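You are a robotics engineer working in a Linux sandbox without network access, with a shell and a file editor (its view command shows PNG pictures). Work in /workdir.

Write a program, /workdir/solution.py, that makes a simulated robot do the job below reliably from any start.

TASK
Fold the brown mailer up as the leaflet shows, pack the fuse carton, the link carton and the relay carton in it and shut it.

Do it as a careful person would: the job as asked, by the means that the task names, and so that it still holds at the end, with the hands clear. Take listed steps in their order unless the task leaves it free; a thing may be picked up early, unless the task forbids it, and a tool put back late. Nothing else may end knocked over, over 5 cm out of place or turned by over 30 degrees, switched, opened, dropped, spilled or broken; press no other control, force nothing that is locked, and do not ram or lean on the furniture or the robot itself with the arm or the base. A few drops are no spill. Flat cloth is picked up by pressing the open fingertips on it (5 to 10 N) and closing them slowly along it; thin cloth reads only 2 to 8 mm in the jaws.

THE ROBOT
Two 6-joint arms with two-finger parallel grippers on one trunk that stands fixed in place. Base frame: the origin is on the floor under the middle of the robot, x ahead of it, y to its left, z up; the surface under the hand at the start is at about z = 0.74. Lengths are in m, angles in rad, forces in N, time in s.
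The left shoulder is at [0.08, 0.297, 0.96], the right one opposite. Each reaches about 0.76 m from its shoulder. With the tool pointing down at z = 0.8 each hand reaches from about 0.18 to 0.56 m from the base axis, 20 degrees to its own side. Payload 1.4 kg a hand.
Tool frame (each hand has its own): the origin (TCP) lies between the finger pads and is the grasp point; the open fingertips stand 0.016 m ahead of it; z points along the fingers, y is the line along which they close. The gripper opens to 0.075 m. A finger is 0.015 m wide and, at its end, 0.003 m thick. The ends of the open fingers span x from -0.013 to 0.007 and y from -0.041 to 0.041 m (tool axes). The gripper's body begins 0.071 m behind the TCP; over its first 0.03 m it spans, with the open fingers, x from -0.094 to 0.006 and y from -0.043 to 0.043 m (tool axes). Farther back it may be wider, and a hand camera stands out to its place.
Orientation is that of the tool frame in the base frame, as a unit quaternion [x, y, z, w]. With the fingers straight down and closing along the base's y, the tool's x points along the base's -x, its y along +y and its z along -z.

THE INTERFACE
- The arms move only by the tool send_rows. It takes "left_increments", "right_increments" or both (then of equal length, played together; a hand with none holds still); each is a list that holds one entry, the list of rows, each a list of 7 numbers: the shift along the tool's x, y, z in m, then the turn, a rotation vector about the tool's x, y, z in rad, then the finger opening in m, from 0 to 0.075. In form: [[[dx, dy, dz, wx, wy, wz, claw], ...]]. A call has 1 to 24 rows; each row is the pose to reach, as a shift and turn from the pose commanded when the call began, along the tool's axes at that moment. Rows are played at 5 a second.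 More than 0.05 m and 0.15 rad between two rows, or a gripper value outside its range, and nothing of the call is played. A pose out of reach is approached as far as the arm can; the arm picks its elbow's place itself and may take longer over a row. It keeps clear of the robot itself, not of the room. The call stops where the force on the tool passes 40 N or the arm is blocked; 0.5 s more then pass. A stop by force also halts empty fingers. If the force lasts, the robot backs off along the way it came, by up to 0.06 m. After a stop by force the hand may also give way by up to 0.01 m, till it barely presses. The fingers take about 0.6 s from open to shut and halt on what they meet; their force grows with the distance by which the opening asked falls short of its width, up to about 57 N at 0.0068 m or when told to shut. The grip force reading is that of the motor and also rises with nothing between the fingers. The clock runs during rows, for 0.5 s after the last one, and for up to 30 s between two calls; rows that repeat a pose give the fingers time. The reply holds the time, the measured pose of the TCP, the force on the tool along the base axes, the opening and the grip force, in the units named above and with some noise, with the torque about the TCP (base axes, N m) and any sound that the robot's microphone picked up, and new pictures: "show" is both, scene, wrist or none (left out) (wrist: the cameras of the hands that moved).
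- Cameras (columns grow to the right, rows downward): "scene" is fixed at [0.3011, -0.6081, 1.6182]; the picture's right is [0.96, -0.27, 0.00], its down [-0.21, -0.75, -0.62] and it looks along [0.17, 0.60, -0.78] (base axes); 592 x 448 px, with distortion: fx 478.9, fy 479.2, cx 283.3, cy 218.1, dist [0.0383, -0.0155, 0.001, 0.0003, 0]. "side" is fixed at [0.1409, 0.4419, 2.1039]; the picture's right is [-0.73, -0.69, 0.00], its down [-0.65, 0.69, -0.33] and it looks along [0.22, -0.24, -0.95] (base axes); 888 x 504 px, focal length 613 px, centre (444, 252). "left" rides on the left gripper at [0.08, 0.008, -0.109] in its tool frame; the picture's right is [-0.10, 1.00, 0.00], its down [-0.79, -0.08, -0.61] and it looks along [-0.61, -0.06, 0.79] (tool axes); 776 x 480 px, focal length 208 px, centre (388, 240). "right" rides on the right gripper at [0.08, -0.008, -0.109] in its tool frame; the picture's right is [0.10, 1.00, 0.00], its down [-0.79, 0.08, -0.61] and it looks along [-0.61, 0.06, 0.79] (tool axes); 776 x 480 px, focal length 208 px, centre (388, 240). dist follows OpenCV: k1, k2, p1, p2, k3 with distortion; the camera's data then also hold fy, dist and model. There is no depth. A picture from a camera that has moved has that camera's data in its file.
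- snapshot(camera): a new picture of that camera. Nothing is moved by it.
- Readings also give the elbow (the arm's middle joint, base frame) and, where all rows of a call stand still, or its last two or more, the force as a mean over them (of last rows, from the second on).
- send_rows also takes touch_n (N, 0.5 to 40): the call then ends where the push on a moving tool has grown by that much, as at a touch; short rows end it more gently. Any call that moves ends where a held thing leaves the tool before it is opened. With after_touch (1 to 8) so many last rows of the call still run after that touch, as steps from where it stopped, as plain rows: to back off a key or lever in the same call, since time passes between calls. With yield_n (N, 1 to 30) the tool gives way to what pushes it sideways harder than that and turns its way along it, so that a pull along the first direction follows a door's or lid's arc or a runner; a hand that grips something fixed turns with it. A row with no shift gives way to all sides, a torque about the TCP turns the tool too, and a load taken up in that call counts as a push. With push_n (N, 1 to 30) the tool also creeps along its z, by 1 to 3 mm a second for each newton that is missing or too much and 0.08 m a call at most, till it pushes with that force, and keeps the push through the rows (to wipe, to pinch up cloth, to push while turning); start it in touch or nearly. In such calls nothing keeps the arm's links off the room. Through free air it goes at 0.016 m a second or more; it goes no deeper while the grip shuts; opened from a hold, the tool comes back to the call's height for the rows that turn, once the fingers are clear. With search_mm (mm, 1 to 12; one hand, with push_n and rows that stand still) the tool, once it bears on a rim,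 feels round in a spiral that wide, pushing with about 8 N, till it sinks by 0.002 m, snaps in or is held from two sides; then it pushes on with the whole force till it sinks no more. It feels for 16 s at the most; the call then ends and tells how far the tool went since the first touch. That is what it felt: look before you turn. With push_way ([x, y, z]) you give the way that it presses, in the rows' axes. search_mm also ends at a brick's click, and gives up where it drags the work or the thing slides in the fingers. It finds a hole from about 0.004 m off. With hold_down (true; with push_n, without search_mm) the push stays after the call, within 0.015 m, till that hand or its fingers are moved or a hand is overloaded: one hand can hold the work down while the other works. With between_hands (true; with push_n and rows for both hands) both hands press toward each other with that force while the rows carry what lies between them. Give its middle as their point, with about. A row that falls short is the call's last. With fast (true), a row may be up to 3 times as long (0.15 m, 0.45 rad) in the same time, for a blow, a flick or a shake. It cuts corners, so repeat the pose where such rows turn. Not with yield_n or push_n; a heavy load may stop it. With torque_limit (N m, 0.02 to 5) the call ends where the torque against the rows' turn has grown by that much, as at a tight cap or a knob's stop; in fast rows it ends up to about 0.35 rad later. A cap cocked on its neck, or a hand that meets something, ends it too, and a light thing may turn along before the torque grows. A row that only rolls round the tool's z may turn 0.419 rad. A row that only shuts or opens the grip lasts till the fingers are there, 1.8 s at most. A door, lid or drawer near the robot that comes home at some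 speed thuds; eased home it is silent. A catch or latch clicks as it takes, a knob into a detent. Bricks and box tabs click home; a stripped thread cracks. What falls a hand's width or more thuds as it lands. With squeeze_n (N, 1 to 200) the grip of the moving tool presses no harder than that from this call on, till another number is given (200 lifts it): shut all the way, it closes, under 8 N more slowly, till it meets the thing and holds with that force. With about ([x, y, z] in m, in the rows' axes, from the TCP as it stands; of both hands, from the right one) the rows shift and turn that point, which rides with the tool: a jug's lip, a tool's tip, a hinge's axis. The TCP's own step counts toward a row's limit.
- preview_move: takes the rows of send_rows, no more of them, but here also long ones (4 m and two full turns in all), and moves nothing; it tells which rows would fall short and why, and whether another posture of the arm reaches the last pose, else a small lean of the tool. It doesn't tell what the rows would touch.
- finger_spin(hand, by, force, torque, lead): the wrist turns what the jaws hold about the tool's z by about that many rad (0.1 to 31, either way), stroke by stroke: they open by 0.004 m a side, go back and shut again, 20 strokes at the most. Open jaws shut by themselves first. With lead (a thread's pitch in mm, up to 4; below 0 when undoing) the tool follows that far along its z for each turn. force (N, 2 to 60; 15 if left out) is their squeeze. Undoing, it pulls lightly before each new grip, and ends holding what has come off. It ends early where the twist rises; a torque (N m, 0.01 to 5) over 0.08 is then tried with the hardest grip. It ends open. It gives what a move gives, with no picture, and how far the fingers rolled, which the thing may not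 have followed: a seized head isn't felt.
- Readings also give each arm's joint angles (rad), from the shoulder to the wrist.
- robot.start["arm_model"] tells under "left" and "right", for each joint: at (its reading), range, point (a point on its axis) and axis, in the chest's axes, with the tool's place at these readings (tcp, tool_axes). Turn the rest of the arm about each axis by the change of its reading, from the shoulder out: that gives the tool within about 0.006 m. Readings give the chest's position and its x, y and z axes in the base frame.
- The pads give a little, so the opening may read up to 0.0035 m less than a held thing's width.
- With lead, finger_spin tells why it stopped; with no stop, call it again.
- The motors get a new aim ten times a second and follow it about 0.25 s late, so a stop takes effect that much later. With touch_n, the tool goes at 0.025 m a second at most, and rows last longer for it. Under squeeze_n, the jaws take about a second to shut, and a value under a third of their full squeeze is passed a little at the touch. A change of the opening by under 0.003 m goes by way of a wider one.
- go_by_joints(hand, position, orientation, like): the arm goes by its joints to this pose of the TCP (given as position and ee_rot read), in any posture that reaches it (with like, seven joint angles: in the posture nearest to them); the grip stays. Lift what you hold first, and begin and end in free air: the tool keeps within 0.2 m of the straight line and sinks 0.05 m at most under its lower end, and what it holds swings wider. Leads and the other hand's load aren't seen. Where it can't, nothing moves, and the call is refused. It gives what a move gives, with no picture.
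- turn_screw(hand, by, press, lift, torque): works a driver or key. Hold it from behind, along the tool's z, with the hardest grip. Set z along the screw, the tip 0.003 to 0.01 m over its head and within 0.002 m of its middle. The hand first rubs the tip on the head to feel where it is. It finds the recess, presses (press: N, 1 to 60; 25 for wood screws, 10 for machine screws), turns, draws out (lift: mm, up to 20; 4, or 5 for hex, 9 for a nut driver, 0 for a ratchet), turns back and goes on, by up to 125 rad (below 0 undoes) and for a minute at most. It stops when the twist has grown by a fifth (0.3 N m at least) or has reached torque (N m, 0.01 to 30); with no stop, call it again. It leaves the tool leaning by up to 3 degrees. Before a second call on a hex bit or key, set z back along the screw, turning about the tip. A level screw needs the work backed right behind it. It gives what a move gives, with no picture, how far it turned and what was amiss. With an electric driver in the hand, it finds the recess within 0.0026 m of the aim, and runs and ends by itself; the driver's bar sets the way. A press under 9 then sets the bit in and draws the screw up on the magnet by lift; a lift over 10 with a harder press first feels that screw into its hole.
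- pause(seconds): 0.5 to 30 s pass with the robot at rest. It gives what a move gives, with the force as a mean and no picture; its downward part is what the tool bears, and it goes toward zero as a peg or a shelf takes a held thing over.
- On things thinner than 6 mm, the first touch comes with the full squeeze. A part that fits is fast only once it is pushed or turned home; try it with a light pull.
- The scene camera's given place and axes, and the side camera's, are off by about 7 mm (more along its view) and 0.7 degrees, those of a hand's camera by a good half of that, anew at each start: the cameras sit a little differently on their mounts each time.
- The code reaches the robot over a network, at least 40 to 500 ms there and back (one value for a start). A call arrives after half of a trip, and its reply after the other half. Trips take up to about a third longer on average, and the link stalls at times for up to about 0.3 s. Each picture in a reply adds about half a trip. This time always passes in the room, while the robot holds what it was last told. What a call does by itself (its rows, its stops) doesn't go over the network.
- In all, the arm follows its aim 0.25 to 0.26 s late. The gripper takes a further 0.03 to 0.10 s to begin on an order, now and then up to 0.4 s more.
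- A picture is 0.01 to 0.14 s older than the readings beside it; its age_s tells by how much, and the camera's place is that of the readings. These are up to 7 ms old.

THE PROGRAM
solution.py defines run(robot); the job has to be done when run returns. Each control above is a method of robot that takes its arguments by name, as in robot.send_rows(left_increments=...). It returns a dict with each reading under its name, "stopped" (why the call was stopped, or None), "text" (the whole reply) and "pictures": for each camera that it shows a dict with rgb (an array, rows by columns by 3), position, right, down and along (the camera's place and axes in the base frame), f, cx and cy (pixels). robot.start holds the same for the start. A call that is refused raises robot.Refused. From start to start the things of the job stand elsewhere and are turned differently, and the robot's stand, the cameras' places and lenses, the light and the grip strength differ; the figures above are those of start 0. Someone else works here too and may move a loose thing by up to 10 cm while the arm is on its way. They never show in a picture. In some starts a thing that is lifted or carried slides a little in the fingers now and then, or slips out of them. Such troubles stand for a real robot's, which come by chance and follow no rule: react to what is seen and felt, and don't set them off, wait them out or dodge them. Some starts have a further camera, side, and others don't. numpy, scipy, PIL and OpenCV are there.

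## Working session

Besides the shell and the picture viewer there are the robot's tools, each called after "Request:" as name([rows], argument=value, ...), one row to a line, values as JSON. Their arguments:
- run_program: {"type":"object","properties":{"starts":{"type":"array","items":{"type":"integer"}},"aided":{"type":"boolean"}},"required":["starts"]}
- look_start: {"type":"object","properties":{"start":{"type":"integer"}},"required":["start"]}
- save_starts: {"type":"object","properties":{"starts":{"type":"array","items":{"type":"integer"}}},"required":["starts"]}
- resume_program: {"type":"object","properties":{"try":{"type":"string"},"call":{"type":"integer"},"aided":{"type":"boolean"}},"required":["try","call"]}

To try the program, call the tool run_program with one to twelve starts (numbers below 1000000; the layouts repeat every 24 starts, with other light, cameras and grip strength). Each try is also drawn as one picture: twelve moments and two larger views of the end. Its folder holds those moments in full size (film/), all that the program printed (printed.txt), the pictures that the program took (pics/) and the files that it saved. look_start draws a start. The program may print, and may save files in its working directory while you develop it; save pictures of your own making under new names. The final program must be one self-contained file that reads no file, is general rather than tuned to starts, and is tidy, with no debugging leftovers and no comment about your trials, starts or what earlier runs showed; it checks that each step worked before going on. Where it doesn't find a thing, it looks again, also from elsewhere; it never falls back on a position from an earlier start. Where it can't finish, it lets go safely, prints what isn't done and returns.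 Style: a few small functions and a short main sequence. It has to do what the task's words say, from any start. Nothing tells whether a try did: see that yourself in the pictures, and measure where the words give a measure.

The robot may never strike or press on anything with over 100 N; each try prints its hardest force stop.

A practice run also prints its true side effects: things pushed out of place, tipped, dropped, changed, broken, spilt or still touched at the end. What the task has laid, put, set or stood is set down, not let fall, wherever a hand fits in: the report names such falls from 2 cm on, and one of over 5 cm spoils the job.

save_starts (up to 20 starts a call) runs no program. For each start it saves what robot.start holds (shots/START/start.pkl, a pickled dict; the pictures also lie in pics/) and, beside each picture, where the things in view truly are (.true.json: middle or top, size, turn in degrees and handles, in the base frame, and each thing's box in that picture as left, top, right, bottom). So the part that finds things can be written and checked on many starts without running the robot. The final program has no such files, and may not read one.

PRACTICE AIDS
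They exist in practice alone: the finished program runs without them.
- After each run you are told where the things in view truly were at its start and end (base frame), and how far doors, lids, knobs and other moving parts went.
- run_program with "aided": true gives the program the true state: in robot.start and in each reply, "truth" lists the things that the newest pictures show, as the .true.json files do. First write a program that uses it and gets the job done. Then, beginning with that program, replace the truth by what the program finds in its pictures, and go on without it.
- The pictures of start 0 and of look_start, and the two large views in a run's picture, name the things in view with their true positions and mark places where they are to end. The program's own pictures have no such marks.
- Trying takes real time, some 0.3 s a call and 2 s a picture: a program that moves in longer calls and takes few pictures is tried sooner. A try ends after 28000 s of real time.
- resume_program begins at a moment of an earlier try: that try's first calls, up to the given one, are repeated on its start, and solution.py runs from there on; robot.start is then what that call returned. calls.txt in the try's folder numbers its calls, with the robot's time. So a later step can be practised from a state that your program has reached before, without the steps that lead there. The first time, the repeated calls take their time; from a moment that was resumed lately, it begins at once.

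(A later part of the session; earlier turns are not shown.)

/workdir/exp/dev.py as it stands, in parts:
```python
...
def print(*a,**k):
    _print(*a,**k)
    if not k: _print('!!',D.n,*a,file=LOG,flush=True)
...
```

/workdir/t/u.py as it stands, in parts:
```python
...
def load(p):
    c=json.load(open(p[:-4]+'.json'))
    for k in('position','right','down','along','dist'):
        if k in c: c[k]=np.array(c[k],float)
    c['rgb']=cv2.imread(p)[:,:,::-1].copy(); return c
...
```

```bash
cd /workdir && cat src/10_kin.py src/25_view.py; cat exp/dev.py exp/e.py b.sh f.sh; cat exp/f1.py exp/f2.py exp/f3.py
```

```text
from collections import namedtuple
from functools import partial
from itertools import product

import cv2
import numpy as np
from numpy.linalg import inv, norm
from scipy.ndimage import map_coordinates
from scipy.optimize import least_squares
from scipy.spatial.transform import Rotation

TABLE = 740.0
X, Y, Z = np.eye(3)
WRIST = np.array([-44, 0, -166])


def turn(axis, degrees):
    return cv2.Rodrigues(np.radians(degrees) * np.asarray(axis, float))[0]


def pose(place=(0, 0, 0), axes=np.eye(3)):
    result = np.eye(4)
    result[:3, :3], result[:3, 3] = axes, place
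    return result


def lying(x, y, heading):
    return pose([x, y, TABLE], turn(Z, heading))


def heading_of(frame):
    return np.degrees(np.arctan2(frame[1, 0], frame[0, 0]))


def hinge(point, axis, degrees):
    axes = turn(axis, degrees)
    return pose(point - axes @ point, axes)


def carry(frame, points):
    return np.asarray(points, float) @ frame[:3, :3].T + frame[:3, 3]


def nudge(six):
    return pose(six[:3], cv2.Rodrigues(np.asarray(six[3:], float))[0])


def offset(start, end):
    """Shift and rotation vector from one pose to another, in the axes of the first."""
    step = np.linalg.inv(start) @ end
    return np.r_[step[:3, 3], Rotation.from_matrix(step[:3, :3]).as_rotvec()]


class Chain:
    """Kinematics of one arm."""

    def __init__(self, model, chest):
        self.used = [i for i, (low, high) in enumerate(model["range"]) if high > low]
        self.home = np.array(model["at"])[self.used]
        self.limits = np.array(model["range"])[self.used] + [0.01, -0.01]
        self.points = 1000 * (np.array(model["point"])[self.used] + chest)
        axes = np.array(model["axis"])[self.used]
        self.axes = axes / np.linalg.norm(axes, axis=1)[:, None]
        self.tool = pose(1000 * (np.array(model["tcp"]) + chest),
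                         Rotation.from_matrix(np.transpose(model["tool_axes"])).as_matrix())

    def links(self, joints):
        frame, frames = np.eye(4), []
        for point, axis, angle in zip(self.points, self.axes, np.degrees(joints - self.home)):
            frame = frame @ hinge(point, axis, angle)
            frames.append(frame)
        return np.array(frames)

    def forward(self, joints):
        """The tool's pose and its Jacobian."""
        frames = self.links(joints)
        tool = frames[-1] @ self.tool
        axes = np.einsum("nij,nj->ni", frames[:, :3, :3], self.axes)
        points = np.einsum("nij,nj->ni", frames[:, :3, :3], self.points) + frames[:, :3, 3]
        return tool, np.c_[np.cross(axes, tool[:3, 3] - points), axes].T

    def guess(self, goal):
        """The start posture, swung round toward a pose."""
        now, then = [np.arctan2(*(carry(p, WRIST) - self.points[0])[1::-1]) for p in (self.tool, goal)]
        return np.r_[self.home[0] + self.axes[0, 2] * (then - now), self.home[1:5], 0]

    def inverse(self, goal, joints, bend=lambda joints: joints):
        """Joint angles for a pose of the tool, or None where it is out of reach."""
        for _ in range(40):
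            tool, jacobian = self.forward(bend(joints))
            miss = (offset(tool, goal).reshape(2, 3) @ tool[:3, :3].T).ravel()
            if np.abs(miss[:3]).max() < 0.02 and np.abs(miss[3:]).max() < 2e-4:
                return joints
            step = np.linalg.lstsq(jacobian, miss, rcond=1e-7)[0]
            joints = np.clip(joints + step * min(1, 0.4 / np.abs(step).max()), *self.limits.T)
        return None


def pointing(heading, tilt, roll=0):
    """Tool axes: the fingers lean from straight down by tilt toward heading, then roll."""
    return turn(Z, heading) @ turn(Y, 180 - tilt) @ turn(Z, -roll)


def edge_samples():
    """Points along the edges of all panels: the panel's number, the point, and the way the edge runs."""
    samples = []
    for number, (*_, outline) in enumerate(PANELS.values()):
        for start, way in zip(outline, np.roll(outline, -1, 0) - outline):
            count = max(1, int(norm(way) / 5))
            samples += [(number, [*(start + way * (i + 0.5) / count), 0], [*(way / norm(way)), 0]) for i in range(count)]
    return [np.array(column) for column in zip(*samples)]


EDGES = edge_samples()
SLABS = [np.array([(x, y, z) for x, y in outline for z in (0, CARD)]) for *_, outline in PANELS.values()]


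def camera_pose(picture):
    axes = np.transpose([picture["right"], picture["down"], picture["along"]])
    return pose(1000 * np.array(picture["position"]), Rotation.from_matrix(axes).as_matrix())


class View:
    """A picture, its colours, and the pose of its camera."""

    def __init__(self, picture, eye):
        self.eye = eye
        self.focal = np.array([picture["f"], picture.get("fy", picture["f"])])
        self.centre = np.array([picture["cx"], picture["cy"]])
        self.distortion = np.array(picture.get("dist", np.zeros(5)), float)
        rgb = cv2.GaussianBlur(np.float32(picture["rgb"]), (0, 0), 0.6)
        self.hsv = cv2.cvtColor(rgb, cv2.COLOR_RGB2HSV)
        self.tint = (rgb[..., 0] - rgb[..., 1]) / (rgb.sum(2) + 20)
        self.table = (self.tint < -0.06) & self.coloured(170, 25, 0.15)
        self.card = (self.tint > 0.035) & self.coloured(31, 12, 0.22)
        self.cover = np.float32(self.card) - self.table

    def coloured(self, hue, spread, saturation):
        return (abs((self.hsv[..., 0] - hue + 180) % 360 - 180) < spread) & (self.hsv[..., 1] > saturation) & (self.hsv[..., 2] > 25)

    def project(self, points, frames=np.eye(4)):
        """Pixels of points that are given in one frame, or each in its own."""
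        frames = inv(self.eye) @ frames
        points = np.einsum("...ij,...j->...i", frames[..., :3, :3], points) + frames[..., :3, 3]
        flat = points[..., :2] / np.maximum(points[..., 2:], 10)
        k1, k2, p1, p2, k3 = self.distortion
        square = np.minimum((flat ** 2).sum(-1, keepdims=True), 1.5)
        scale = 1 + square * (k1 + square * (k2 + square * k3)) + 2 * flat @ [[p2], [p1]]
        return self.centre + self.focal * (flat * scale + square * [p2, p1])

    def ground(self, pixels, height=0):
        """Where the rays through pixels come down to a height over the table."""
        flat = cv2.undistortPoints(((pixels - self.centre) / self.focal).reshape(-1, 1, 2), np.eye(3), self.distortion)
        rays = np.c_[flat[:, 0], np.ones(len(flat))] @ self.eye[:3, :3].T
        return self.eye[:3, 3] + rays * (TABLE + height - self.eye[2, 3]) / np.minimum(rays[:, 2:], -0.01)

    def silhouette(self, frames):
        mask = np.zeros(self.tint.shape, np.uint8)
        counts = [len(slab) for slab in SLABS]
        pixels = np.int32(16 * self.project(np.concatenate(SLABS), np.repeat(frames, counts, 0)))
        for corners in np.split(pixels, np.cumsum(counts[:-1])):
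            cv2.fillConvexPoly(mask, cv2.convexHull(corners), 1, shift=4)
        return mask

    def overlap(self, frames):
        """How much more card than table the picture shows where the panels would be."""
        mask = self.silhouette(frames)
        return cv2.mean(self.cover, mask)[0] * cv2.countNonZero(mask)

    def match(self, frames, reach):
        """Pair the panels' outline with nearby borders of card and table. Gives the misses as a function of frames."""
        panel, points, along = [np.concatenate([column, column]) for column in EDGES]
        low, high, ahead = [self.project(points + shift, frames[panel]) for shift in (0, CARD * Z, along)]
        normal = (ahead - low)[:, ::-1] * np.repeat([[1, -1], [-1, 1]], len(panel) // 2, 0)
        normal /= norm(normal, axis=1, keepdims=True) + 1e-9
        points = points + np.outer(((high - low) * normal).sum(1) > 0, CARD * Z)
        pixels = self.project(points, frames[panel])
        free = map_coordinates(self.silhouette(frames), (pixels + 2.5 * normal).T[::-1], order=0, cval=1) == 0
        panel, points, pixels, normal = panel[free], points[free], pixels[free], normal[free]

        steps = np.arange(-reach - 2.5, reach + 2.6, 0.5)
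        line = map_coordinates(self.tint, (pixels + steps[:, None, None] * normal).T[::-1], order=1)
        drop = (line[:, 4:-6] - line[:, 6:-4]) * (line[:, :-10] > 0.035) * (line[:, 10:] < -0.06)
        best, found = drop.argmax(1), drop.max(1) > 0.01
        ramp = np.take_along_axis(line, best[:, None] + np.arange(11), 1)[found]
        border = steps[best[found]] + (((ramp - ramp[:, -1:]) / (ramp[:, :1] - ramp[:, -1:])).clip(0, 1).sum(1) - 0.5) / 2
        return lambda frames: ((self.project(points[found], frames[panel[found]]) - pixels[found]) * normal[found]).sum(1) - border


def fit_edges(views, arrange, spread, reaches):
    """The numbers, likely within spread, for which the panels that arrange gives fit the borders in the views."""
    numbers, unit = np.zeros(len(spread)), np.eye(len(spread))
    for reach in reaches:
        frames = arrange(numbers * spread)
        matches = [view.match(frames, reach) for view in views]

        def misses(numbers):
            frames = arrange(numbers * spread)
            return np.concatenate([match(frames) for match in matches])

        miss, change = misses(numbers), 0 * numbers
        slopes = np.array([misses(numbers + 1e-3 * way) - miss for way in unit]) / 1e-3
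        for tolerance in np.geomspace(reach, reach / 5, 6):
            weighed = slopes * 0.2 / (1 + ((miss + change @ slopes) / tolerance) ** 2)
            change = -np.linalg.solve(weighed @ slopes.T + unit, weighed @ miss + numbers)
        numbers += change
    miss = misses(numbers)
    trace("fit", len(miss), np.median(abs(miss)).round(2), numbers.round(1) if len(numbers) == 18 else "")
    if len(miss) < 40 or np.median(abs(miss)) > 1.2:
        raise Trouble("the mailer's outline is not found in the pictures")


def climb(merit, numbers, steps):
    """Change one number after another, by ever smaller steps, as long as the merit grows."""
    numbers, best = np.array(numbers, float), merit(numbers)
    for scale in (4, 2, 1):
        before = None
        while best != before:
            before = best
            for change in np.r_[np.diag(steps), -np.diag(steps)] * scale:
                if (value := merit(numbers + change)) > best:
                    numbers, best = numbers + change, value
    return numbers

import pickle,os,sys,time,copy
np.set_printoptions(precision=1,suppress=True,linewidth=200)
LOG=open('log.txt','w'); REC=[]; TR=[]
def log(*a): print(*a,file=LOG,flush=True)
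_print=print
def print(*a,**k):
    _print(*a,**k)
    if not k: _print('!!',D.n,*a,file=LOG,flush=True)
def trace(*a):
    TR.append(a)
    if a[0]!='fit': log('  ',*a)
STD={'stops so far','taken','stopped','text','clock','pictures','truth','chest position','chest axes'}
SHORT={'front wall':'front','back wall':'back','lid':'lid','tuck flap':'tuck'}
for _s,_n in((1,'right '),(-1,'left ')):
    for _a,_b in(('outer','outer wall'),('rim','wall top'),('inner','inner wall'),('wing','lid wing'),('front ear',)*2,('back ear',)*2): SHORT[_n+_b]=(_a,_s)
wrap=lambda a,p=360:(a+p/2)%p-p/2
nm=lambda n:n if isinstance(n,str) else n[0].replace(' ear','E')+'LR'[n[1]>0]
HK=('bias','base','mount','gap','plan','push','joints','force','opening')
class Spy:
    def __init__(s,robot):
        s.r=robot; s.Refused=robot.Refused; s.fake=type(robot).__name__=='FakeRobot'; s.start=robot.start
        s.no=int(sys.argv[1]) if s.fake else int(os.getcwd().split('start')[-1].split('_')[0])
        s.n=0; s.A={}; s.A0={}; s.M=s.M0=None; s.K={}; s.G=np.eye(4); s.m=None; s.S={}; s.last=None; s.clock=0; s.see(robot.start)
    def see(s,r):
        for t in r.get('truth') or []:
            if 'now' in t and t['name'][13:] in SHORT: s.A[SHORT[t['name'][13:]]]=t['now']
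            if t['name']=='brown mailer': s.M=(*[round(1000*v) for v in t['centre'][:2]],round(t['yaw']),t['tilt'])
            if t['name'].endswith('carton'): s.K[t['name']]=(*[round(1000*v) for v in t['centre']],round(t['yaw']),t.get('tilt'))
    def keep(s):
        m=s.m
        if m: s.S[s.n]=copy.deepcopy(dict(h={h.name:{k:getattr(h,k) for k in HK} for h in m.cell.hands.values()},scene=m.cell.scene,m={k:v for k,v in vars(m).items() if k not in('cell','holder')},holder=m.holder and m.holder.side,d={k:getattr(s,k) for k in('A','M','K','G','n')}))
    def __getattr__(s,name):
        def call(**k):
            s.keep(); r=getattr(s.r,name)(**k); s.n+=1; s.see(r); s.clock=r.get('clock',s.clock)
            s.last=next((h for h in('left','right') if h+'_increments' in k),s.last)
            x={a:v for a,v in r.items() if a not in STD and not a.startswith(('left_','right_')) and 'allow' not in a}
            if x or r['stopped']: log('  #',s.n,x or '',r['stopped'] or '')
            REC.append(dict(n=s.n,call=name,r={a:v for a,v in r.items() if a!='pictures'},pics=r['pictures'],A=dict(s.A),M=s.M,K=dict(s.K))); return r
        return call
def note(tag='',*cams):
    m=D.m; h=getattr(m.cell,D.last or 'left')
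    if not D.fake and PICS and not tag.startswith(' '):
        for cam in('scene',*cams): D.snapshot(camera=cam)
    Bi=inv(m.pose); ch={n:a for n,a in D.A.items() if abs(a-D.A0.get(n,0))>.9}; D.A0.update(ch)
    log(D.n,f'{D.clock:.0f}s',tag.strip(),f"{h.name[0]} e{(carry(Bi@h.at,16*Z)-carry(Bi@h.step.pose,16*Z)).round().astype(int)} F{(Bi[:3,:3]@h.force).round().astype(int)} g{h.opening:.1f}".replace('  ',' ').replace('[ ','['),D.M if D.M!=D.M0 else '',' '.join(f'{nm(k)}={v:.0f}' for k,v in ch.items())); D.M0=D.M
    if D.fake: log('      ',D.r.report())
def judge(m,err=None):
    if not D.M:
        log(D.n,'   look',TR[-1][1:3],m.numbers().round())
        if err: raise err
        return
    P=D.G@lying(*D.M[:3]); e=offset(P,m.pose); e=np.r_[e[:2],np.degrees(e[5])]; ea={n:m.angles[n]-D.A.get(n,0) for n in m.bent}
    bad=norm(e[:2])>7 or abs(e[2])>3; worse=[n for n,v in ea.items() if abs(v)>15]
    if not D.fake: log(D.n,'   look',*TR[-1][1:3],e.round(),' '.join(f'{nm(n)}{v:+.0f}' for n,v in ea.items() if abs(v)>2.5),'BAD' if bad or worse else '',err or '')
    if D.fake or HELP and bad: m.pose=P
    for n in m.bent if D.fake else worse if HELP else []: m.angles[n]=D.A.get(n,0)
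    if err and not HELP: raise err
def install():
    global locate,calibrate,shows,survey
    fit,loc,cal,init=Mailer.fit,locate,calibrate,Mailer.__init__
    def i(m,c): init(m,c); D.m=m
    def f(m,views):
        try: D.fake or fit(m,views)
        except Trouble as e: return judge(m,e)
        judge(m)
    def l(views,c):
        k=D.K.get(c.name); P=k and D.G@lying(k[0],k[1],k[3])
        if D.fake: return P
        p=loc(views,c)
        log(D.n,'   locate',c.name[:5],len(views),k,None if p is None else np.r_[(p-P)[:2,3],wrap(heading_of(p)-heading_of(P),180)].round() if k else np.r_[p[:2,3],heading_of(p)].round()); return p
    def k(c,m,*a):
        cal(c,m,*a); log(D.n,'calibrated',TR[-1][1:3],m.numbers(),D.M,*[np.degrees(h.bias[3:]) for h in c.hands.values()])
        if D.M: D.G=m.pose@inv(lying(*D.M[:3]))
    Mailer.__init__,Mailer.fit,locate,calibrate=i,f,l,k
    if D.fake:
        class V: table=np.zeros(1); card=np.ones(1,bool)
        Cell.views=lambda c,*a:c.pause(.5) or [V]*len(a or 'abc'); Mailer.find=f; calibrate=lambda *a:note(' surveyed'); shows=lambda *a:True
def restore(run,n):
    S=pickle.load(open(f'/workdir/runs/{run}_start{D.no}/states.pkl','rb')); D.start=S['start']; S=S[n]; m=Mailer(Cell(D))
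    for h in m.cell.hands.values(): vars(h).update(S['h'][h.name])
    vars(m).update(S['m']); m.cell.scene=S['scene']; m.holder=m.cell.hands.get(S['holder']); vars(D).update(S['d']); return m
def fresh(**A):
    m=Mailer(Cell(D)); m.pose=D.r.B; rest(m.cell); D.r.set({(k if k[-1] not in'LR' else (k[:-1].replace('E',' ear'),1 if k[-1]=='R' else -1)):v for k,v in A.items()}); m.look(expect={n:0 for n in PANELS if nm(n) in A}); return m
PICS=HELP=True
_run=run
def run(robot):
    global D
    D=Spy(robot); install(); t0=time.time()
    try: go()
    except Trouble as e: log('TROUBLE',e)
    finally:
        D.keep(); log('END',D.n,f'{D.clock:.0f}s real {time.time()-t0:.0f}s',D.M,D.K,' '.join(f'{nm(k)}={v:.0f}' for k,v in D.A.items()))
        pickle.dump(REC,open('rec.pkl','wb')); pickle.dump(dict(D.S,start=D.start),open('states.pkl','wb'))
def go(): _run(D)
_attempt=attempt
def attempt(m,work,*a):
    log(D.n,'==',work.__name__)
    return work(*a) if work in(roll_side,fold_tuck,shut,raise_back,raise_front) else _attempt(m,work,*a)
#!/bin/bash
cd /workdir; cat src/*.py "$@" > solution.py; python3 -m py_compile solution.py; date
#!/bin/bash
# f.sh "exp files" fake-args...
cd /workdir; ./b.sh exp/dev.py $1 >/dev/null; shift; python3 t/fake.py "$@" | grep -v '^[a-z_]*: '; cut -c1-170 /tmp/fake/log.txt | grep -v '^ *$'
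def go():
    m=fresh(front=83,back=77,tuck=-7,frontEL=90,frontER=90,backEL=86,backER=86); L,R=Worker(m,-1),Worker(m,1)
    if os.environ.get('SW'): L,R=R,L
    roll_side(R); roll_side(L)
def go():
    m=fresh(front=84,back=85,tuck=-7,frontEL=90,frontER=90,backEL=90,backER=90,outerL=90,outerR=90,rimL=90,rimR=90,innerL=90,innerR=90); L,R=Worker(m,-1),Worker(m,1)
    note('x')
    if os.environ.get('P'):
        for c in CARTONS: pack(m,c)
    for w in R,L: fold_flap(w,'wing')
    fold_tuck(L); shut(m)
def go():
    d=D.r.d
    for k in CARTONS:
        F=D.r.B@pose([*k.place,3.1],turn(Z,90))@inv(D.r.K[k.name]); a=D.r.m.body(k.name).jntadr[0]; a=D.r.m.jnt_qposadr[a]; d.qpos[a:a+7]=np.r_[F[:3,3]/1000,np.roll(Rotation.from_matrix(F[:3,:3]).as_quat(),1)]
    m=fresh(front=84,back=85,tuck=-7,frontEL=90,frontER=90,backEL=90,backER=90,outerL=90,outerR=90,rimL=90,rimR=90,innerL=90,innerR=90,wingL=84,wingR=84); L,R=Worker(m,-1),Worker(m,1)
    note('x'); fold_tuck(L); shut(m)
```

View /workdir/runs/050_start22/film.png

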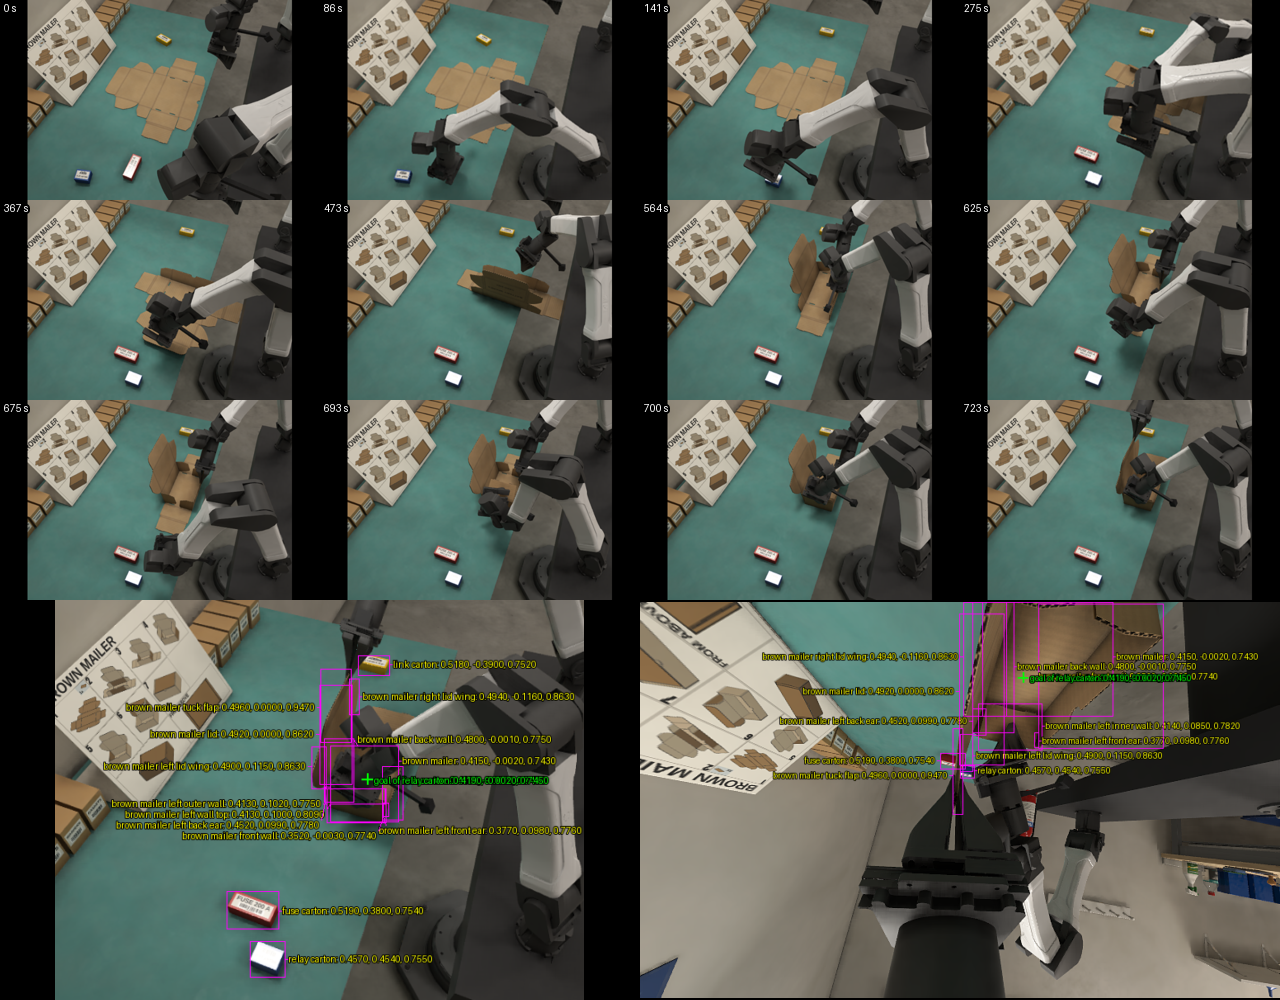

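```bash
cd /workdir && tail -42 runs/050_start22/log.txt | cut -c1-220; ls runs/050_start22/pics | tail -30; cat t/show.py
```

```text
248 == face_robot
252    look 285 0.39 [1. 1. 0.] tuck+6  
255 477s hold front l e[-1 0 -1] F[2 -2 10] g2.4 (389, 4, -3, 0) front=90
262    look 634 0.44 [-1.  0. -0.]   
262 == fold_flap
266    look 393 0.34 [-1.  0. -0.] front-5  
271 520s over r e[0 1 -1] F[1 -1 2] g0.1 (408, -5, -89, 0) front=92 outerL=0 backER=146 back=70
276    look 391 0.5 [ 1.  1. -0.] front+4  
276 == fold_flap
281    look 579 0.54 [-2. -1. -0.]   
286 564s over r e[0 1 -2] F[0 2 -1] g0.1  frontER=156 backER=87
291    look 411 0.39 [-0.  1.  1.] front+5 frontER-6  
291 == fold_flap
292 573s left l e[-1 -2 -2] F[0 0 -1] g25.5 (409, -5, -90, 0) frontER=94 front=83
297    look 296 0.43 [-1.  0.  0.] backER+46 frontER-6 BAD 
300 585s hold front r e[2 1 -1] F[1 -3 8] g2.4 (410, -3, -90, 0) front=89
304    look 310 0.46 [0. 1. 0.] front-6 frontER-6  
309 618s over l e[-1 0 0] F[-1 0 1] g0.0  backEL=145
314    look 341 0.44 [-0.  0.  0.] backER+3 frontER-6  
314 == fold_flap
319    look 515 0.59 [-0. -3. -0.] backER+4 frontER-6  
324 662s over l e[-3 1 -2] F[1 0 -1] g0.0  frontEL=152 backEL=86
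329    look 379 0.43 [1. 0. 0.] front-4 backER+6 frontER-5  
329 == roll_side
333    look 525 0.3 [-1.  1.  0.] front+5 backER+6 frontER-5  
335 676s lifted r e[0 0 -2] F[-1 0 -2] g2.4 (408, 0, -90, 13) front=77 outerR=2 frontEL=91
338 681s down r e[2 0 -2] F[1 1 15] g2.4 (410, -2, -89, 0) front=90 outerR=1 outerL=7 rimL=4 innerL=3
339 683s under 30.0 l e[-1 1 -4] F[-3 2 -3] g0.0  outerL=16 rimL=10 innerL=10
340 686s under 60.0 l e[-2 -1 -2] F[-2 0 -1] g0.0 (411, -2, -89, 0) outerL=52 rimL=7 innerL=6
341 689s under 90.0 l e[0 0 -2] F[-2 -3 2] g0.0  outerL=84 rimL=6
343 691s astride 120 l e[0 2 5] F[-1 -1 4] g39.3  outerL=90 rimL=15 innerL=13 backEL=92
345 693s astride 150 l e[0 4 8] F[-8 0 7] g69.9  frontEL=98 rimL=36 backEL=95
347 695s astride 180 l e[0 5 4] F[-1 2 0] g59.3 (411, -3, -90, 0) rimL=57 innerL=27 backEL=100
349 698s astride 210 l e[0 5 3] F[-2 0 4] g45.3  frontEL=91 rimL=36 innerL=84 backEL=93
351 700s astride 240 l e[3 5 9] F[-10 -5 20] g32.6  outerL=90 rimL=25 innerL=108 backEL=89
353 703s astride 270 l e[9 5 11] F[-6 -8 26] g27.8  back=72 rimL=29 innerL=112
356 704s squeezed l e[9 5 11] F[-5 -8 26] g27.8  
358 708s left r e[1 1 -1] F[-1 0 -2] g26.6  front=83 back=74 rimL=27
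363    look 401 0.63 [1. 2. 1.] backER+5 frontER-5 frontEL-3  
  # 366 {'stopped in row 6 (left hand)': 'the held thing left the tool; the commanded pose is now the measured one'} stopped in row 6 (left hand): the held thing left the tool; the commanded pose is now the measured one
TROUBLE a move was stopped: stopped in row 6 (left hand): the held thing left the tool; the commanded pose is now the measured one
END 366 723s real 1568s (415, -2, -89, 0) {'fuse carton': (519, 380, 754, 180, 0), 'link carton': (518, -390, 752, -1, 0), 'relay carton': (457, 454, 755, 0, 0)} frontER=93 front=83 outerR=1 rimR=0 frontEL=90 innerR=-0 o
359_left.json
359_left.png
362_scene.json
362_scene.png
363_left.json
363_left.png
365_scene.json
365_scene.png
368_scene.json
368_scene.png
373_scene.json
373_scene.png
375_scene.json
375_scene.png
377_scene.json
377_scene.png
379_scene.json
379_scene.png
381_scene.json
381_scene.png
383_scene.json
383_scene.png
385_scene.json
385_scene.png
386_right.json
386_right.png
392_scene.json
392_scene.png
393_right.json
393_right.png
import sys,glob,os; sys.path.insert(0,'/workdir/t')
from u import *
# show.py run pattern cols scale [x0 y0 x1 y1]
d=sorted(glob.glob('/workdir/runs/*'+('' if sys.argv[1]=='-' else sys.argv[1])))[-1]
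fs=[f for p in sys.argv[2].split(',') for f in sorted(glob.glob(f'{d}/pics/{p}.png'))]
print(d,len(fs))
if os.path.exists('/workdir/v/a.jpg'): os.remove('/workdir/v/a.jpg')
mont(fs,'/workdir/v/a.jpg',int(sys.argv[3]),float(sys.argv[4]),[int(a) for a in sys.argv[5:9]])
```

```bash
cd /workdir && cat t/fake.py
```

```text
# local mujoco stand-in for the robot and the blank (dev only)
import sys,pickle,os,mujoco,traceback; sys.path.insert(0,'/workdir/t')
from u import *
FD='/tmp/fake'+os.environ.get('FD',''); os.makedirs(FD,exist_ok=True); os.chdir(FD)
exec(compile(open('/workdir/solution.py').read(),'/workdir/solution.py','exec')); exec(open('/workdir/t/geo.py').read())
SAG=SAG*0; EL=np.radians(float(os.environ.get('EL',19)))
f3=lambda v:' '.join('%.6g'%x for x in np.ravel(v))
LONG={'front':'front wall','back':'back wall','lid':'lid','tuck':'tuck flap','outer':'outer wall','rim':'wall top','inner':'inner wall','wing':'lid wing','front ear':'front ear','back ear':'back ear'}
sn=lambda n:n if isinstance(n,str) else n[0].replace(' ','_')+'LR'[n[1]>0]
class FakeRobot:
    Refused=RuntimeError; fake=True
    def __init__(s,n,B=None):
        s.start=pickle.load(open(f'/workdir/shots/{n}/start.pkl','rb')); T=truth(n); t=T['brown mailer']
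        s.B=B if B is not None else pose([t['centre'][0]*1000,t['centre'][1]*1000,740],turn(Z,t['yaw']))
        s.H={h:Hand(h,s.start) for h in('left','right')}; A=[];W=[];ACT=[];EQ=[]; s.V={}
        def geom(name,v,at): A.append(f'<mesh name="{name}" vertex="{f3(v/1000)}"/>'); s.V[name]=v; return f'<geom name="{name}" type="mesh" mesh="{name}" {at}/>'
        for k,(hn,h) in enumerate(s.H.items()):
            ch=h.chain; P=arm_parts(h,ch.home,0); c=hn[0].upper(); at=f'contype="{2<<k}" conaffinity="{1+(4>>k)}" friction="0.45" mass="0"'
            own={2:['fore'],3:['m5','l4'],5:['body','motor','cam','rod']}
            for j in range(6):
                kp=STIFFNESS[j]; W.append(f'<body gravcomp="1"><inertial pos="{f3(ch.points[j]/1000)}" mass="0.4" diaginertia="1e-3 1e-3 1e-3"/><joint name="{c}{j}" pos="{f3(ch.points[j]/1000)}" axis="{f3(ch.axes[j])}" damping="{kp*.05}" frictionloss="{.3 if j<3 else .04}"/>'+''.join(geom(c+p,P[p],at) for p in own.get(j,[])))
                ACT.append(f'<position joint="{c}{j}" kp="{kp}"/>')
            for g in(1,-1):
                pad=carry(ch.tool,box((-7,6),(-g*.15,g*1),(15.5,-14)))
                W.append(f'<body gravcomp="1"><inertial pos="{f3(ch.tool[:3,3]/1000)}" mass="0.1" diaginertia="1e-4 1e-4 1e-4"/><joint name="{c}g{g}" type="slide" axis="{f3(g*ch.tool[:3,1])}" damping="400" armature="1"/>'+geom(c+"f%+d"%g,P["f%+d"%g],at.replace("0.45","0.9"))+geom(c+'F%+d'%g,P['F%+d'%g],at)+geom(c+'p%+d'%g,pad,at.replace('0.45','1'))+'</body>')
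            ACT.append(f'<position joint="{c}g1" kp="33000" forcerange="-114 114"/>'); EQ.append(f'<joint joint1="{c}g1" joint2="{c}g-1" solref="0.004 1" solimp="0.99 0.999 0.001"/>'); W.append('</body>'*6)
        def panel(n):
            par,pt,ax,o=PANELS[n]; o=np.where(np.abs(o)==62,o*66/62,o); v=carry(s.B,np.r_[np.c_[o,0*o[:,0]],np.c_[o,0*o[:,0]+3]]); ln=np.ptp(o@ax[:2])
            j='<freejoint name="box"/>' if par is None else f'<joint name="{sn(n)}" pos="{f3(carry(s.B,pt)/1000)}" axis="{f3(s.B[:3,:3]@ax)}" stiffness="{ln*.007}" damping="{ln*5e-5}" armature="3e-5" range="-60 178"/>'
            return f'<body name="{sn(n)}">{j}'+geom(sn(n),v,'density="260" friction="0.4" contype="1" conaffinity="7"')+''.join(panel(k) for k in PANELS if PANELS[k][0]==n)+'</body>'
        W.append(panel('floor')); s.K={}
        for k,sp in zip(CARTONS,[(530,385),(530,-385),(470,462)]):
            t=T[k.name]; s.K[k.name]=F=lying(t['centre'][0]*1000,t['centre'][1]*1000,t['yaw']) if B is None else lying(*sp,0)
            W.append(f'<body name="{k.name}"><freejoint/>'+geom(k.name.split()[0],carry(F,CORNERS*k.size),'density="600" friction="0.4" contype="1" conaffinity="7"')+'</body>')
        W.append(geom('table',box((270,950),(-650,650),(700,740)),'friction="0.65" contype="1" conaffinity="7"')+geom('beam',box((-80,150),(-400,400),(830,895)),'contype="1" conaffinity="7"'))
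        s.m=m=mujoco.MjModel.from_xml_string(f'<mujoco><option timestep="0.001" integrator="implicitfast" cone="elliptic" impratio="10"><flag multiccd="enable"/></option><default><geom solref="0.003 1" solimp="0.98 0.999 0.0005"/></default><asset>{"".join(A)}</asset><worldbody>{"".join(W)}</worldbody><equality>{"".join(EQ)}</equality><actuator>{"".join(ACT)}</actuator></mujoco>')
        import copy; s.m2=copy.copy(m); s.m2.geom_margin[m.geom_contype>1]=.012; s.m2.opt.enableflags=0; s.d2=mujoco.MjData(s.m2); s.near={}; s.gn=[m.geom(i).name for i in range(m.ngeom)]
        s.d=d=mujoco.MjData(m); s.names=[n for n in PANELS if n!='floor']; s.adr=np.array([m.joint(sn(n)).qposadr[0] for n in s.names])
        s.jid=[m.joint(sn(n)).id for n in s.names]; s.k0=m.jnt_stiffness[s.jid].copy()
        d.qpos[[6,7,14,15]]=.0375; d.ctrl[[6,13]]=.0375; s.frames=[]; s.con={}; s.sim(.1); s.start={**s.start,**s.reply(),'pictures':s.start['pictures']}
    def sim(s,t,to=None):
        m,d=s.m,s.d; c0=d.ctrl.copy(); n=int(t/.005); f=np.zeros(6)
        for i in range(n):
            if to is not None: d.ctrl[:]=c0+(to-c0)*(i+1)/n
            mujoco.mj_step(m,d,5); q=d.qpos[s.adr]; m.qpos_spring[s.adr]=np.clip(m.qpos_spring[s.adr],np.minimum(.72*(q-EL),.58*q),np.maximum(q*1.8,q*.72)+EL)
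            m.jnt_stiffness[s.jid]=np.minimum(m.jnt_stiffness[s.jid],s.k0*np.interp(np.degrees(np.abs(q)),[11,16],[1,.16]))
            for sd in s.lat:
                for nme in('outer','rim','inner'): j=s.names.index((nme,sd)); m.qpos_spring[s.adr[j]]=np.pi/2; m.jnt_stiffness[s.jid[j]]=3
            if i%10==9:
                for sd in(1,-1):
                    if sd not in s.lat and q[s.names.index(('inner',sd))]>1 and norm(carry(panel_frames(dict(zip(s.names,np.degrees(q))))['inner',sd],(sd*233.5,0,1.5))-(sd*96.6,0,4.2))<2: s.lat+=(sd,); s.snd='click'
                now={}
                for k in np.nonzero(m.geom_contype[d.contact.geom].max(1)>1)[0]:
                    mujoco.mj_contactForce(m,d,k,f); key='/'.join(sorted(m.geom(g).name for g in d.contact.geom[k])); now[key]=now.get(key,0)+f[0]
                for k,v in now.items(): s.con[k]=max(s.con.get(k,0),v)
        s.d2.qpos[:]=d.qpos; mujoco.mj_kinematics(s.m2,s.d2); mujoco.mj_collision(s.m2,s.d2)
        for (a,b),x in zip(s.d2.contact.geom,s.d2.contact.dist):
            if m.geom_contype[a]<m.geom_contype[b]: a,b=b,a
            if m.geom_contype[a]>1 and s.gn[a][1]!='p': key=s.gn[a].rstrip('+-1')+'/'+s.gn[b]; s.near[key]=min(s.near.get(key,99),x*1000)
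    def report(s):
        F={}
        for k,v in s.allcon.items():
            k='/'.join(x[0]+'f' if x[1:2]=='p' and x[0] in 'LR' else x.rstrip('+-1') for x in k.split('/')); F[k]=max(F.get(k,0),v)
        t=' '.join(f'{k}:{F[k]:.0f}N' if k in F else f'{k}:{v:.0f}' for k,v in sorted(s.near.items(),key=lambda x:x[1]) if v<9); s.near={}; s.allcon={}; return t
    allcon={}
    def reply(s):
        for k,v in s.con.items(): s.allcon[k]=max(s.allcon.get(k,0),v)
        d=s.d; r=dict(clock=round(d.time,1),pictures={},stopped=None,text='',con=' '.join(f'{k}:{v:.0f}' for k,v in s.con.items() if v>.1)); s.con={}
        del r['con']
        for k,(hn,h) in enumerate(s.H.items()):
            q=h.chain.home+d.qpos[8*k:8*k+6]; T,Jc=h.chain.forward(q); J=np.zeros(7); J[h.chain.used]=q
            w=-np.linalg.solve(Jc.T,d.actuator_force[7*k:7*k+6])
            r.update({hn+'_joint angles':J,hn+'_position':T[:3,3]/1000,hn+'_ee_rot':Rotation.from_matrix(T[:3,:3]).as_quat(),hn+'_finger_gap':2*d.qpos[8*k+6],hn+'_ft_force':w[:3]*1000,hn+'_gripper_force':round(-d.actuator_force[7*k+6]/2,1)})
        b=d.body('floor'); s.now=F=pose(b.xpos*1000,b.xmat.reshape(3,3))@s.B
        r['truth']=[dict(name='brown mailer',centre=(carry(F,(0,0,1.5))/1000).round(3).tolist(),yaw=round(np.degrees(np.arctan2(F[1,0],F[0,0]))),tilt=round(np.degrees(np.arccos(min(1,F[2,2])))))]
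        r['truth']+=[dict(name='brown mailer '+(LONG[n] if isinstance(n,str) else ('left ','right ')[n[1]>0]+LONG[n[0]]),now=round(float(np.degrees(d.qpos[a])),1)) for n,a in zip(s.names,s.adr)]
        for n,F in s.K.items():
            b=d.body(n); F=pose(b.xpos*1000,b.xmat.reshape(3,3))@F; r['truth'].append(dict(name=n,centre=(F[:3,3]/1000).tolist(),yaw=heading_of(F),tilt=round(np.degrees(np.arccos(min(1,F[2,2]))))))
        r['text']=s.snd; s.snd=''
        return r
    snd=''; lat=()
    def send_rows(s,**k):
        c0=s.d.ctrl.copy(); rows={i:k[hn+'_increments'][0] for i,hn in enumerate(s.H) if hn+'_increments' in k}
        for n in range(len(next(iter(rows.values())))):
            to=s.d.ctrl.copy()
            for i,rr in rows.items():
                ch=list(s.H.values())[i].chain; T=ch.forward(ch.home+c0[7*i:7*i+6])[0]@nudge(np.array(rr[n][:6])*[1000,1000,1000,1,1,1])
                w=offset(ch.forward(ch.home+to[7*i:7*i+6])[0],T); assert norm(w[:3])<50 and norm(w[3:])<.15,w
                to[7*i:7*i+6]=ch.inverse(T,ch.home+to[7*i:7*i+6])-ch.home; to[7*i+6]=rr[n][6]/2 if rr[n][6]>0 else -.002
                if 'squeeze_n' in k: s.m.actuator_forcerange[7*i+6]=np.array([-2,2])*min(57,k['squeeze_n'])
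            s.sim(.2,to)
        s.sim(.4); s.frames.append({n:carry(pose(1000*s.d.xpos[b],s.d.xmat[b].reshape(3,3)),v) for n,v in s.V.items() for b in[s.m.geom(n).bodyid[0]]}); return s.reply()
    def pause(s,**k): s.sim(.3); return s.reply()
    def snapshot(s,**k): return s.reply()
    def set(s,angles):
        for n,a in angles.items(): i=s.adr[s.names.index(n)]; s.d.qpos[i]=s.m.qpos_spring[i]=np.radians(a)
if __name__=='__main__':
    a=[float(x) for x in sys.argv[2:]]
    R=FakeRobot(int(sys.argv[1]),pose([a[0],a[1],740],turn(Z,a[2])) if a else None)
    try: run(R); print('dry run ok')
    except Exception: _print(''.join(traceback.format_exc().splitlines(True)[3:]).replace('  File "/workdir/solution.py", ','').replace('~','').replace('^',''))
    pickle.dump((R.B,R.frames),open('frames.pkl','wb'))
```

```bash
cd /workdir && python3 t/show.py 050_start22 "386_right,393_right" 2 1.0; grep -n "" runs/050_start22/calls.txt | sed -n '340,368p' | cut -c1-200; ls runs/050_start22/film runs/050_start22
```

```text
/workdir/runs/050_start22 2
340:340 686.2 s send_rows
341:341 689.0 s send_rows
342:342 691.2 s send_rows
343:343 691.3 s snapshot
344:344 693.2 s send_rows
345:345 693.3 s snapshot
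346:346 695.2 s send_rows
347:347 695.3 s snapshot
348:348 697.8 s send_rows
349:349 697.8 s snapshot
350:350 700.2 s send_rows
351:351 700.3 s snapshot
352:352 702.7 s send_rows
353:353 702.8 s snapshot
354:354 704.3 s send_rows
355:355 704.4 s snapshot
356:356 704.5 s snapshot
357:357 705.6 s send_rows
358:358 708.4 s send_rows
359:359 712.0 s send_rows
360:360 715.7 s send_rows
361:361 716.8 s pause
362:362 716.9 s snapshot
363:363 717.0 s snapshot
364:364 719.5 s send_rows
365:365 721.5 s send_rows
366:366 723.3 s send_rows
runs/050_start22:
calls.txt
film
film.png
log.txt
pics
printed.txt
rec.pkl
solution.py
states.pkl

runs/050_start22/film:
00_0s.png
01_86s.png
02_141s.png
03_275s.png
04_367s.png
05_473s.png
06_564s.png
07_625s.png
08_675s.png
09_693s.png
10_700s.png
11_723s.png
```

View /workdir/v/a.jpg

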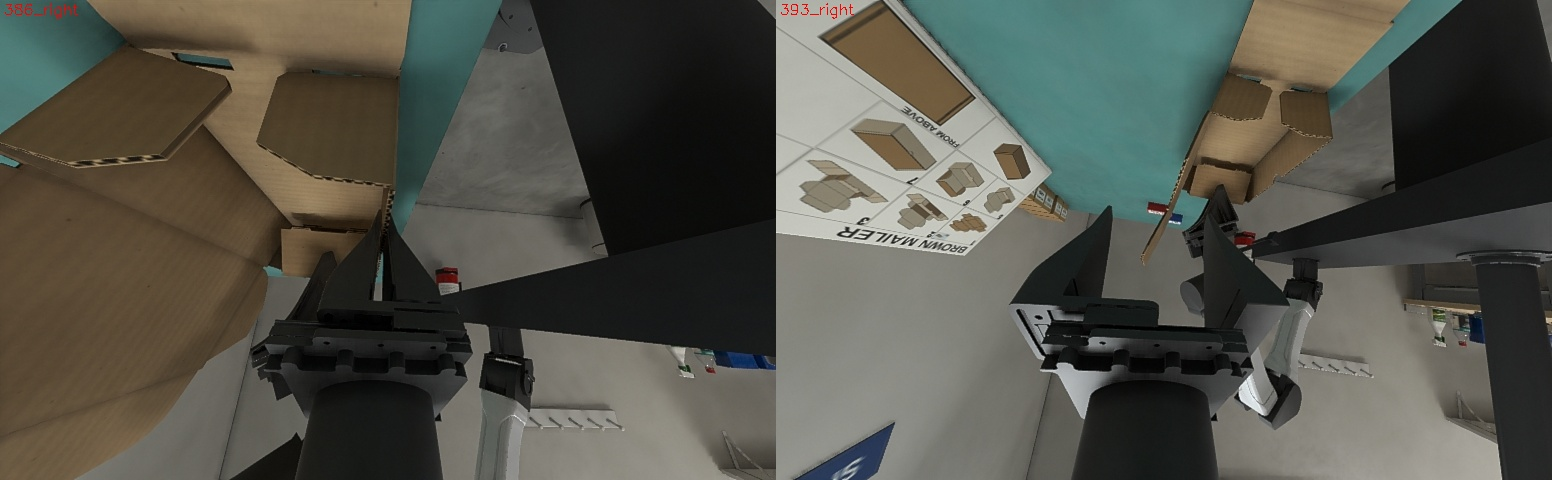

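```bash
cd /workdir && cat t/lib.py && cat > t/rec.py <<'E'
import sys,pickle,glob,numpy as np
np.set_printoptions(precision=1,suppress=True,linewidth=200)
R=pickle.load(open(glob.glob(f'/workdir/runs/{sys.argv[1]}/rec.pkl')[0],'rb')); a,b=int(sys.argv[2]),int(sys.argv[3]); A0={}
nm=lambda n:n if isinstance(n,str) else n[0].replace(' ear','E')+'LR'[n[1]>0]
for e in R:
    ch={n:v for n,v in e['A'].items() if abs(v-A0.get(n,0))>.9}; A0.update(ch)
    if a<=e['n']<=b and e['call']!='snapshot':
        r=e['r']; print(e['n'],e['call'][:5],round(r['clock']),*[f"{h[0]}{np.round(1000*np.array(r[h+'_position'])).astype(int)} F{np.round(r[h+'_ft_force']).astype(int)} g{1000*r[h+'_finger_gap']:.1f}/{r[h+'_gripper_force']:.0f}" for h in('left','right') if h+'_position' in r],e['M'],' '.join(f'{nm(k)}={v:.0f}' for k,v in ch.items()))
        if len(sys.argv)>4 and e['n']==b: print(r['text'][:int(sys.argv[4])])
E
python3 t/rec.py 050_start22 350 366; tail -1 runs/050_start22/log.txt; python3 t/rec.py 050_start18 157 161 1500
```

```text
import sys,pickle,time,os; sys.path.insert(0,'/workdir/t')
from u import *
for _f in sorted(glob.glob('/workdir/src/*.py')): exec(compile(open(_f).read(),_f,'exec'))
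np.set_printoptions(precision=1,suppress=True,linewidth=200)
TR=[]
def trace(*a): TR.append(a)
def note(*a): pass
def startof(s): return pickle.load(open(f'/workdir/shots/{s}/start.pkl','rb'))
class Rb:
    def __init__(s,n): s.start=startof(n)
wrap=lambda a,p=360:(a+p/2)%p-p/2
350 send_ 700 l[404  91 792] F[-5 10 20] g32.6/36 r[356 -48 785] F[ 0 -4 15] g2.4/59 (411, -3, -90, 0) outerL=90 rimL=25 innerL=108 backEL=89
352 send_ 703 l[404  91 792] F[-8  6 26] g27.8/58 r[356 -48 784] F[ 0 -3 14] g2.4/59 (411, -3, -90, 0) back=72 rimL=29 innerL=112
354 send_ 704 l[404  91 792] F[-8  5 26] g27.8/57 r[356 -48 784] F[ 0 -2 14] g2.4/59 (411, -3, -90, 0) rimL=30
357 send_ 706 l[404  93 792] F[-8  4 27] g27.3/55 r[356 -48 784] F[ 0 -4 14] g2.4/59 (411, -3, -90, 0) back=73 rimL=29 innerL=111
358 send_ 708 l[404  94 791] F[-8  4 27] g26.4/50 r[356 -78 837] F[ 0  1 -2] g26.6/0 (411, -3, -90, 0) front=83 back=74 rimL=27 innerL=113
359 send_ 712 l[404  93 792] F[-9  5 29] g26.1/34 r[ 290 -370  959] F[-2  0 -2] g59.3/0 (411, -3, -90, 0) back=75 rimL=29
360 send_ 716 l[404  94 792] F[-7  6 28] g24.3/28 r[ 521 -159  946] F[-8  0 -2] g69.3/0 (411, -3, -90, 0) back=76 rimL=32
361 pause 717 l[405  93 792] F[-7  5 25] g23.9/22 r[ 522 -159  946] F[-3  0  0] g69.3/0 (411, -3, -90, 0) rimL=33
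364 send_ 720 l[405  94 791] F[-7  6 25] g23.3/11 r[525 -74 952] F[-6 -2 -1] g69.3/0 (412, -3, -90, 0) back=77 rimL=39 innerL=111
365 send_ 722 l[407  93 790] F[-3  4 18] g22.8/8 r[523 -75 952] F[-2 -1  2] g1.9/60 (415, -4, -89, 0) rimL=42 lid=-5 tuck=22
366 send_ 723 l[408  95 788] F[ 0 -1 -2] g22.9/2 r[499 -75 957] F[-3 -1 -2] g1.9/58 (415, -2, -89, 0) frontEL=90 back=80 rimL=44 innerL=113 lid=3 tuck=14
END 366 723s real 1568s (415, -2, -89, 0) {'fuse carton': (519, 380, 754, 180, 0), 'link carton': (518, -390, 752, -1, 0), 'relay carton': (457, 454, 755, 0, 0)} frontER=93 front=83 outerR=1 rimR=0 frontEL=90 innerR=-0 outerL=90 backER=87 back=80 rimL=44 innerL=113 backEL=89 wingL=0 lid=3 wingR=0 tuck=14
158 send_ 246 l[383 142 758] F[1 0 3] g70.1/0 r[ 290 -364  961] F[1 0 0] g59.8/0 (367, 36, -172, 0) 
159 send_ 248 l[380 139 751] F[-4  3  5] g70.3/1 r[ 290 -364  961] F[1 0 0] g59.8/0 (367, 36, -172, 0) 
160 send_ 250 l[380 141 748] F[-5  4 24] g69.8/0 r[ 290 -364  961] F[ 0  0 -1] g59.8/0 (368, 36, -172, 0) 
161 send_ 251 l[382 139 750] F[-3  3  5] g62.0/2 r[ 290 -364  961] F[-1  0  0] g59.8/0 (368, 35, -172, 0) 
clock: 251.2
left_position: [0.3825, 0.1391, 0.7499]
left_ee_rot: [-0.088, 0.976, 0.015, 0.199]
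left_ft_force: [-3.1, 2.6, 5.2]
left_moment: [-0.2, -0.07, -0.06]
left_finger_gap: 0.062
left_gripper_force: 1.9
left_joint angles: [0.504, 0.546, 0.0, 2.149, 0.126, 1.815, 0.644]
left_elbow: [0.1982, 0.224, 1.1855]
right_position: [0.2902, -0.364, 0.9611]
right_ee_rot: [0.011, 0.999, 0.002, -0.03]
right_ft_force: [-0.6, 0.2, -0.3]
right_moment: [0.02, -0.01, -0.01]
right_finger_gap: 0.0598
right_gripper_force: 0.1
right_joint angles: [-0.227, 0.094, 0.0, 1.813, 1.293, 1.58, -0.206]
right_elbow: [0.1051, -0.3097, 1.2236]
left joints allow a turn about the tool's z of: [2.793, -1.396]
chest position: [-0.0002, -0.0001, 0.9601]
chest axes: [[1.0, 0.0, 0.0001], [0.0, 1.0, 0.0], [-0.0001, 0.0, 1.0]]
stops so far: 1, the hardest at 40 N
stopped in row 2 (left hand): the force on the tool passed its limit at 40 N (the readings are from after the stop); the commanded pose is now the measured one
```

```bash
cd /workdir && grep -n -E "span|scoop|over|98|left" runs/050_start22/log.txt | head -20 | cut -c1-170; head -3 runs/049_start*/calls.txt; tail -n2 runs/049_start*/calls.txt; grep -E "==|calib" runs/050_start22/log.txt | cut -c1-150 | while read n r; do echo "$n $(sed -n ${n}p runs/050_start22/calls.txt 2>/dev/null| cut -d' ' -f2) $r"; done
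```

```text
36:156 219s span 52 inside 6 g -18.1 r e[-3 3 -8] F[2 5 10] g44.6 (374, -40, -8, 0) front=11
39:171 237s span 41 inside 6 g -4.5 r e[-3 -1 -2] F[0 -1 17] g57.4 (373, -43, -8, 0) front=55
41:181 250s scoop r e[0 1 3] F[0 -1 1] g2.7 (373, -39, -8, 0) front=37
42:186 316s over r e[2 1 3] F[0 2 4] g2.7 (375, -45, -8, 0) frontER=-6 front=139 frontEL=-6 outerL=-2
43:189 324s left r e[0 2 0] F[3 3 -1] g25.6 (392, 28, -3, 0) frontER=-1 front=83 frontEL=-1
46:198    look 341 0.37 [ 0. -1.  1.] front+3  
47:204 342s span 52 inside 10 g -24.3 l e[-2 -4 -11] F[3 0 5] g32.8 (391, 27, -3, 0) tuck=16
50:219 361s span 38 inside 9 g -5.2 l e[-4 2 -3] F[-2 2 15] g50.5 (391, 27, -2, 0) tuck=58
52:229 374s scoop l e[0 -1 1] F[1 0 0] g2.1 (392, 22, -3, 0) tuck=36
53:234 388s 98 l e[-3 2 -1] F[4 1 7] g2.1 (394, 23, -4, 0) back=92 lid=8 tuck=-21
54:241 459s over l e[0 3 1] F[0 -1 3] g2.1 (396, 27, -3, 0) back=137 backEL=-4 tuck=-31
55:243 466s left l e[-1 0 -1] F[0 0 1] g25.9 (389, 3, -3, 0) backER=-1 back=76 backEL=-1 lid=0 tuck=-6
63:271 520s over r e[0 1 -1] F[1 -1 2] g0.1 (408, -5, -89, 0) front=92 outerL=0 backER=146 back=70
67:286 564s over r e[0 1 -2] F[0 2 -1] g0.1  frontER=156 backER=87
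70:292 573s left l e[-1 -2 -2] F[0 0 -1] g25.5 (409, -5, -90, 0) frontER=94 front=83
74:309 618s over l e[-1 0 0] F[-1 0 1] g0.0  backEL=145
78:324 662s over l e[-3 1 -2] F[1 0 -1] g0.0  frontEL=152 backEL=86
88:345 693s astride 150 l e[0 4 8] F[-8 0 7] g69.9  frontEL=98 rimL=36 backEL=95
90:349 698s astride 210 l e[0 5 3] F[-2 0 4] g45.3  frontEL=91 rimL=36 innerL=84 backEL=93
94:358 708s left r e[1 1 -1] F[-1 0 -2] g26.6  front=83 back=74 rimL=27
1 3.7 s send_rows
2 5.3 s send_rows
3 11.0 s send_rows
277 663.4 s snapshot
278 663.8 s snapshot
0  == survey
57 71.4 calibrated (3936, np.float64(0.34)) [462.3  52.  -88.7] (454, 46, -89, 0) [-1.4 -0.2  1. ] [-5.5 -1.6 -1.9]
57 71.4 == park
73 96.1 == park
89 117.8 == park
105 139.3 == line_up
146 206.2 == raise_front
194 328.8 == raise_back
248 469.6 == face_robot
262 486.2 == fold_flap
276 527.1 == fold_flap
291 570.6 == fold_flap
314 625.4 == fold_flap
329 669.2 == roll_side
```

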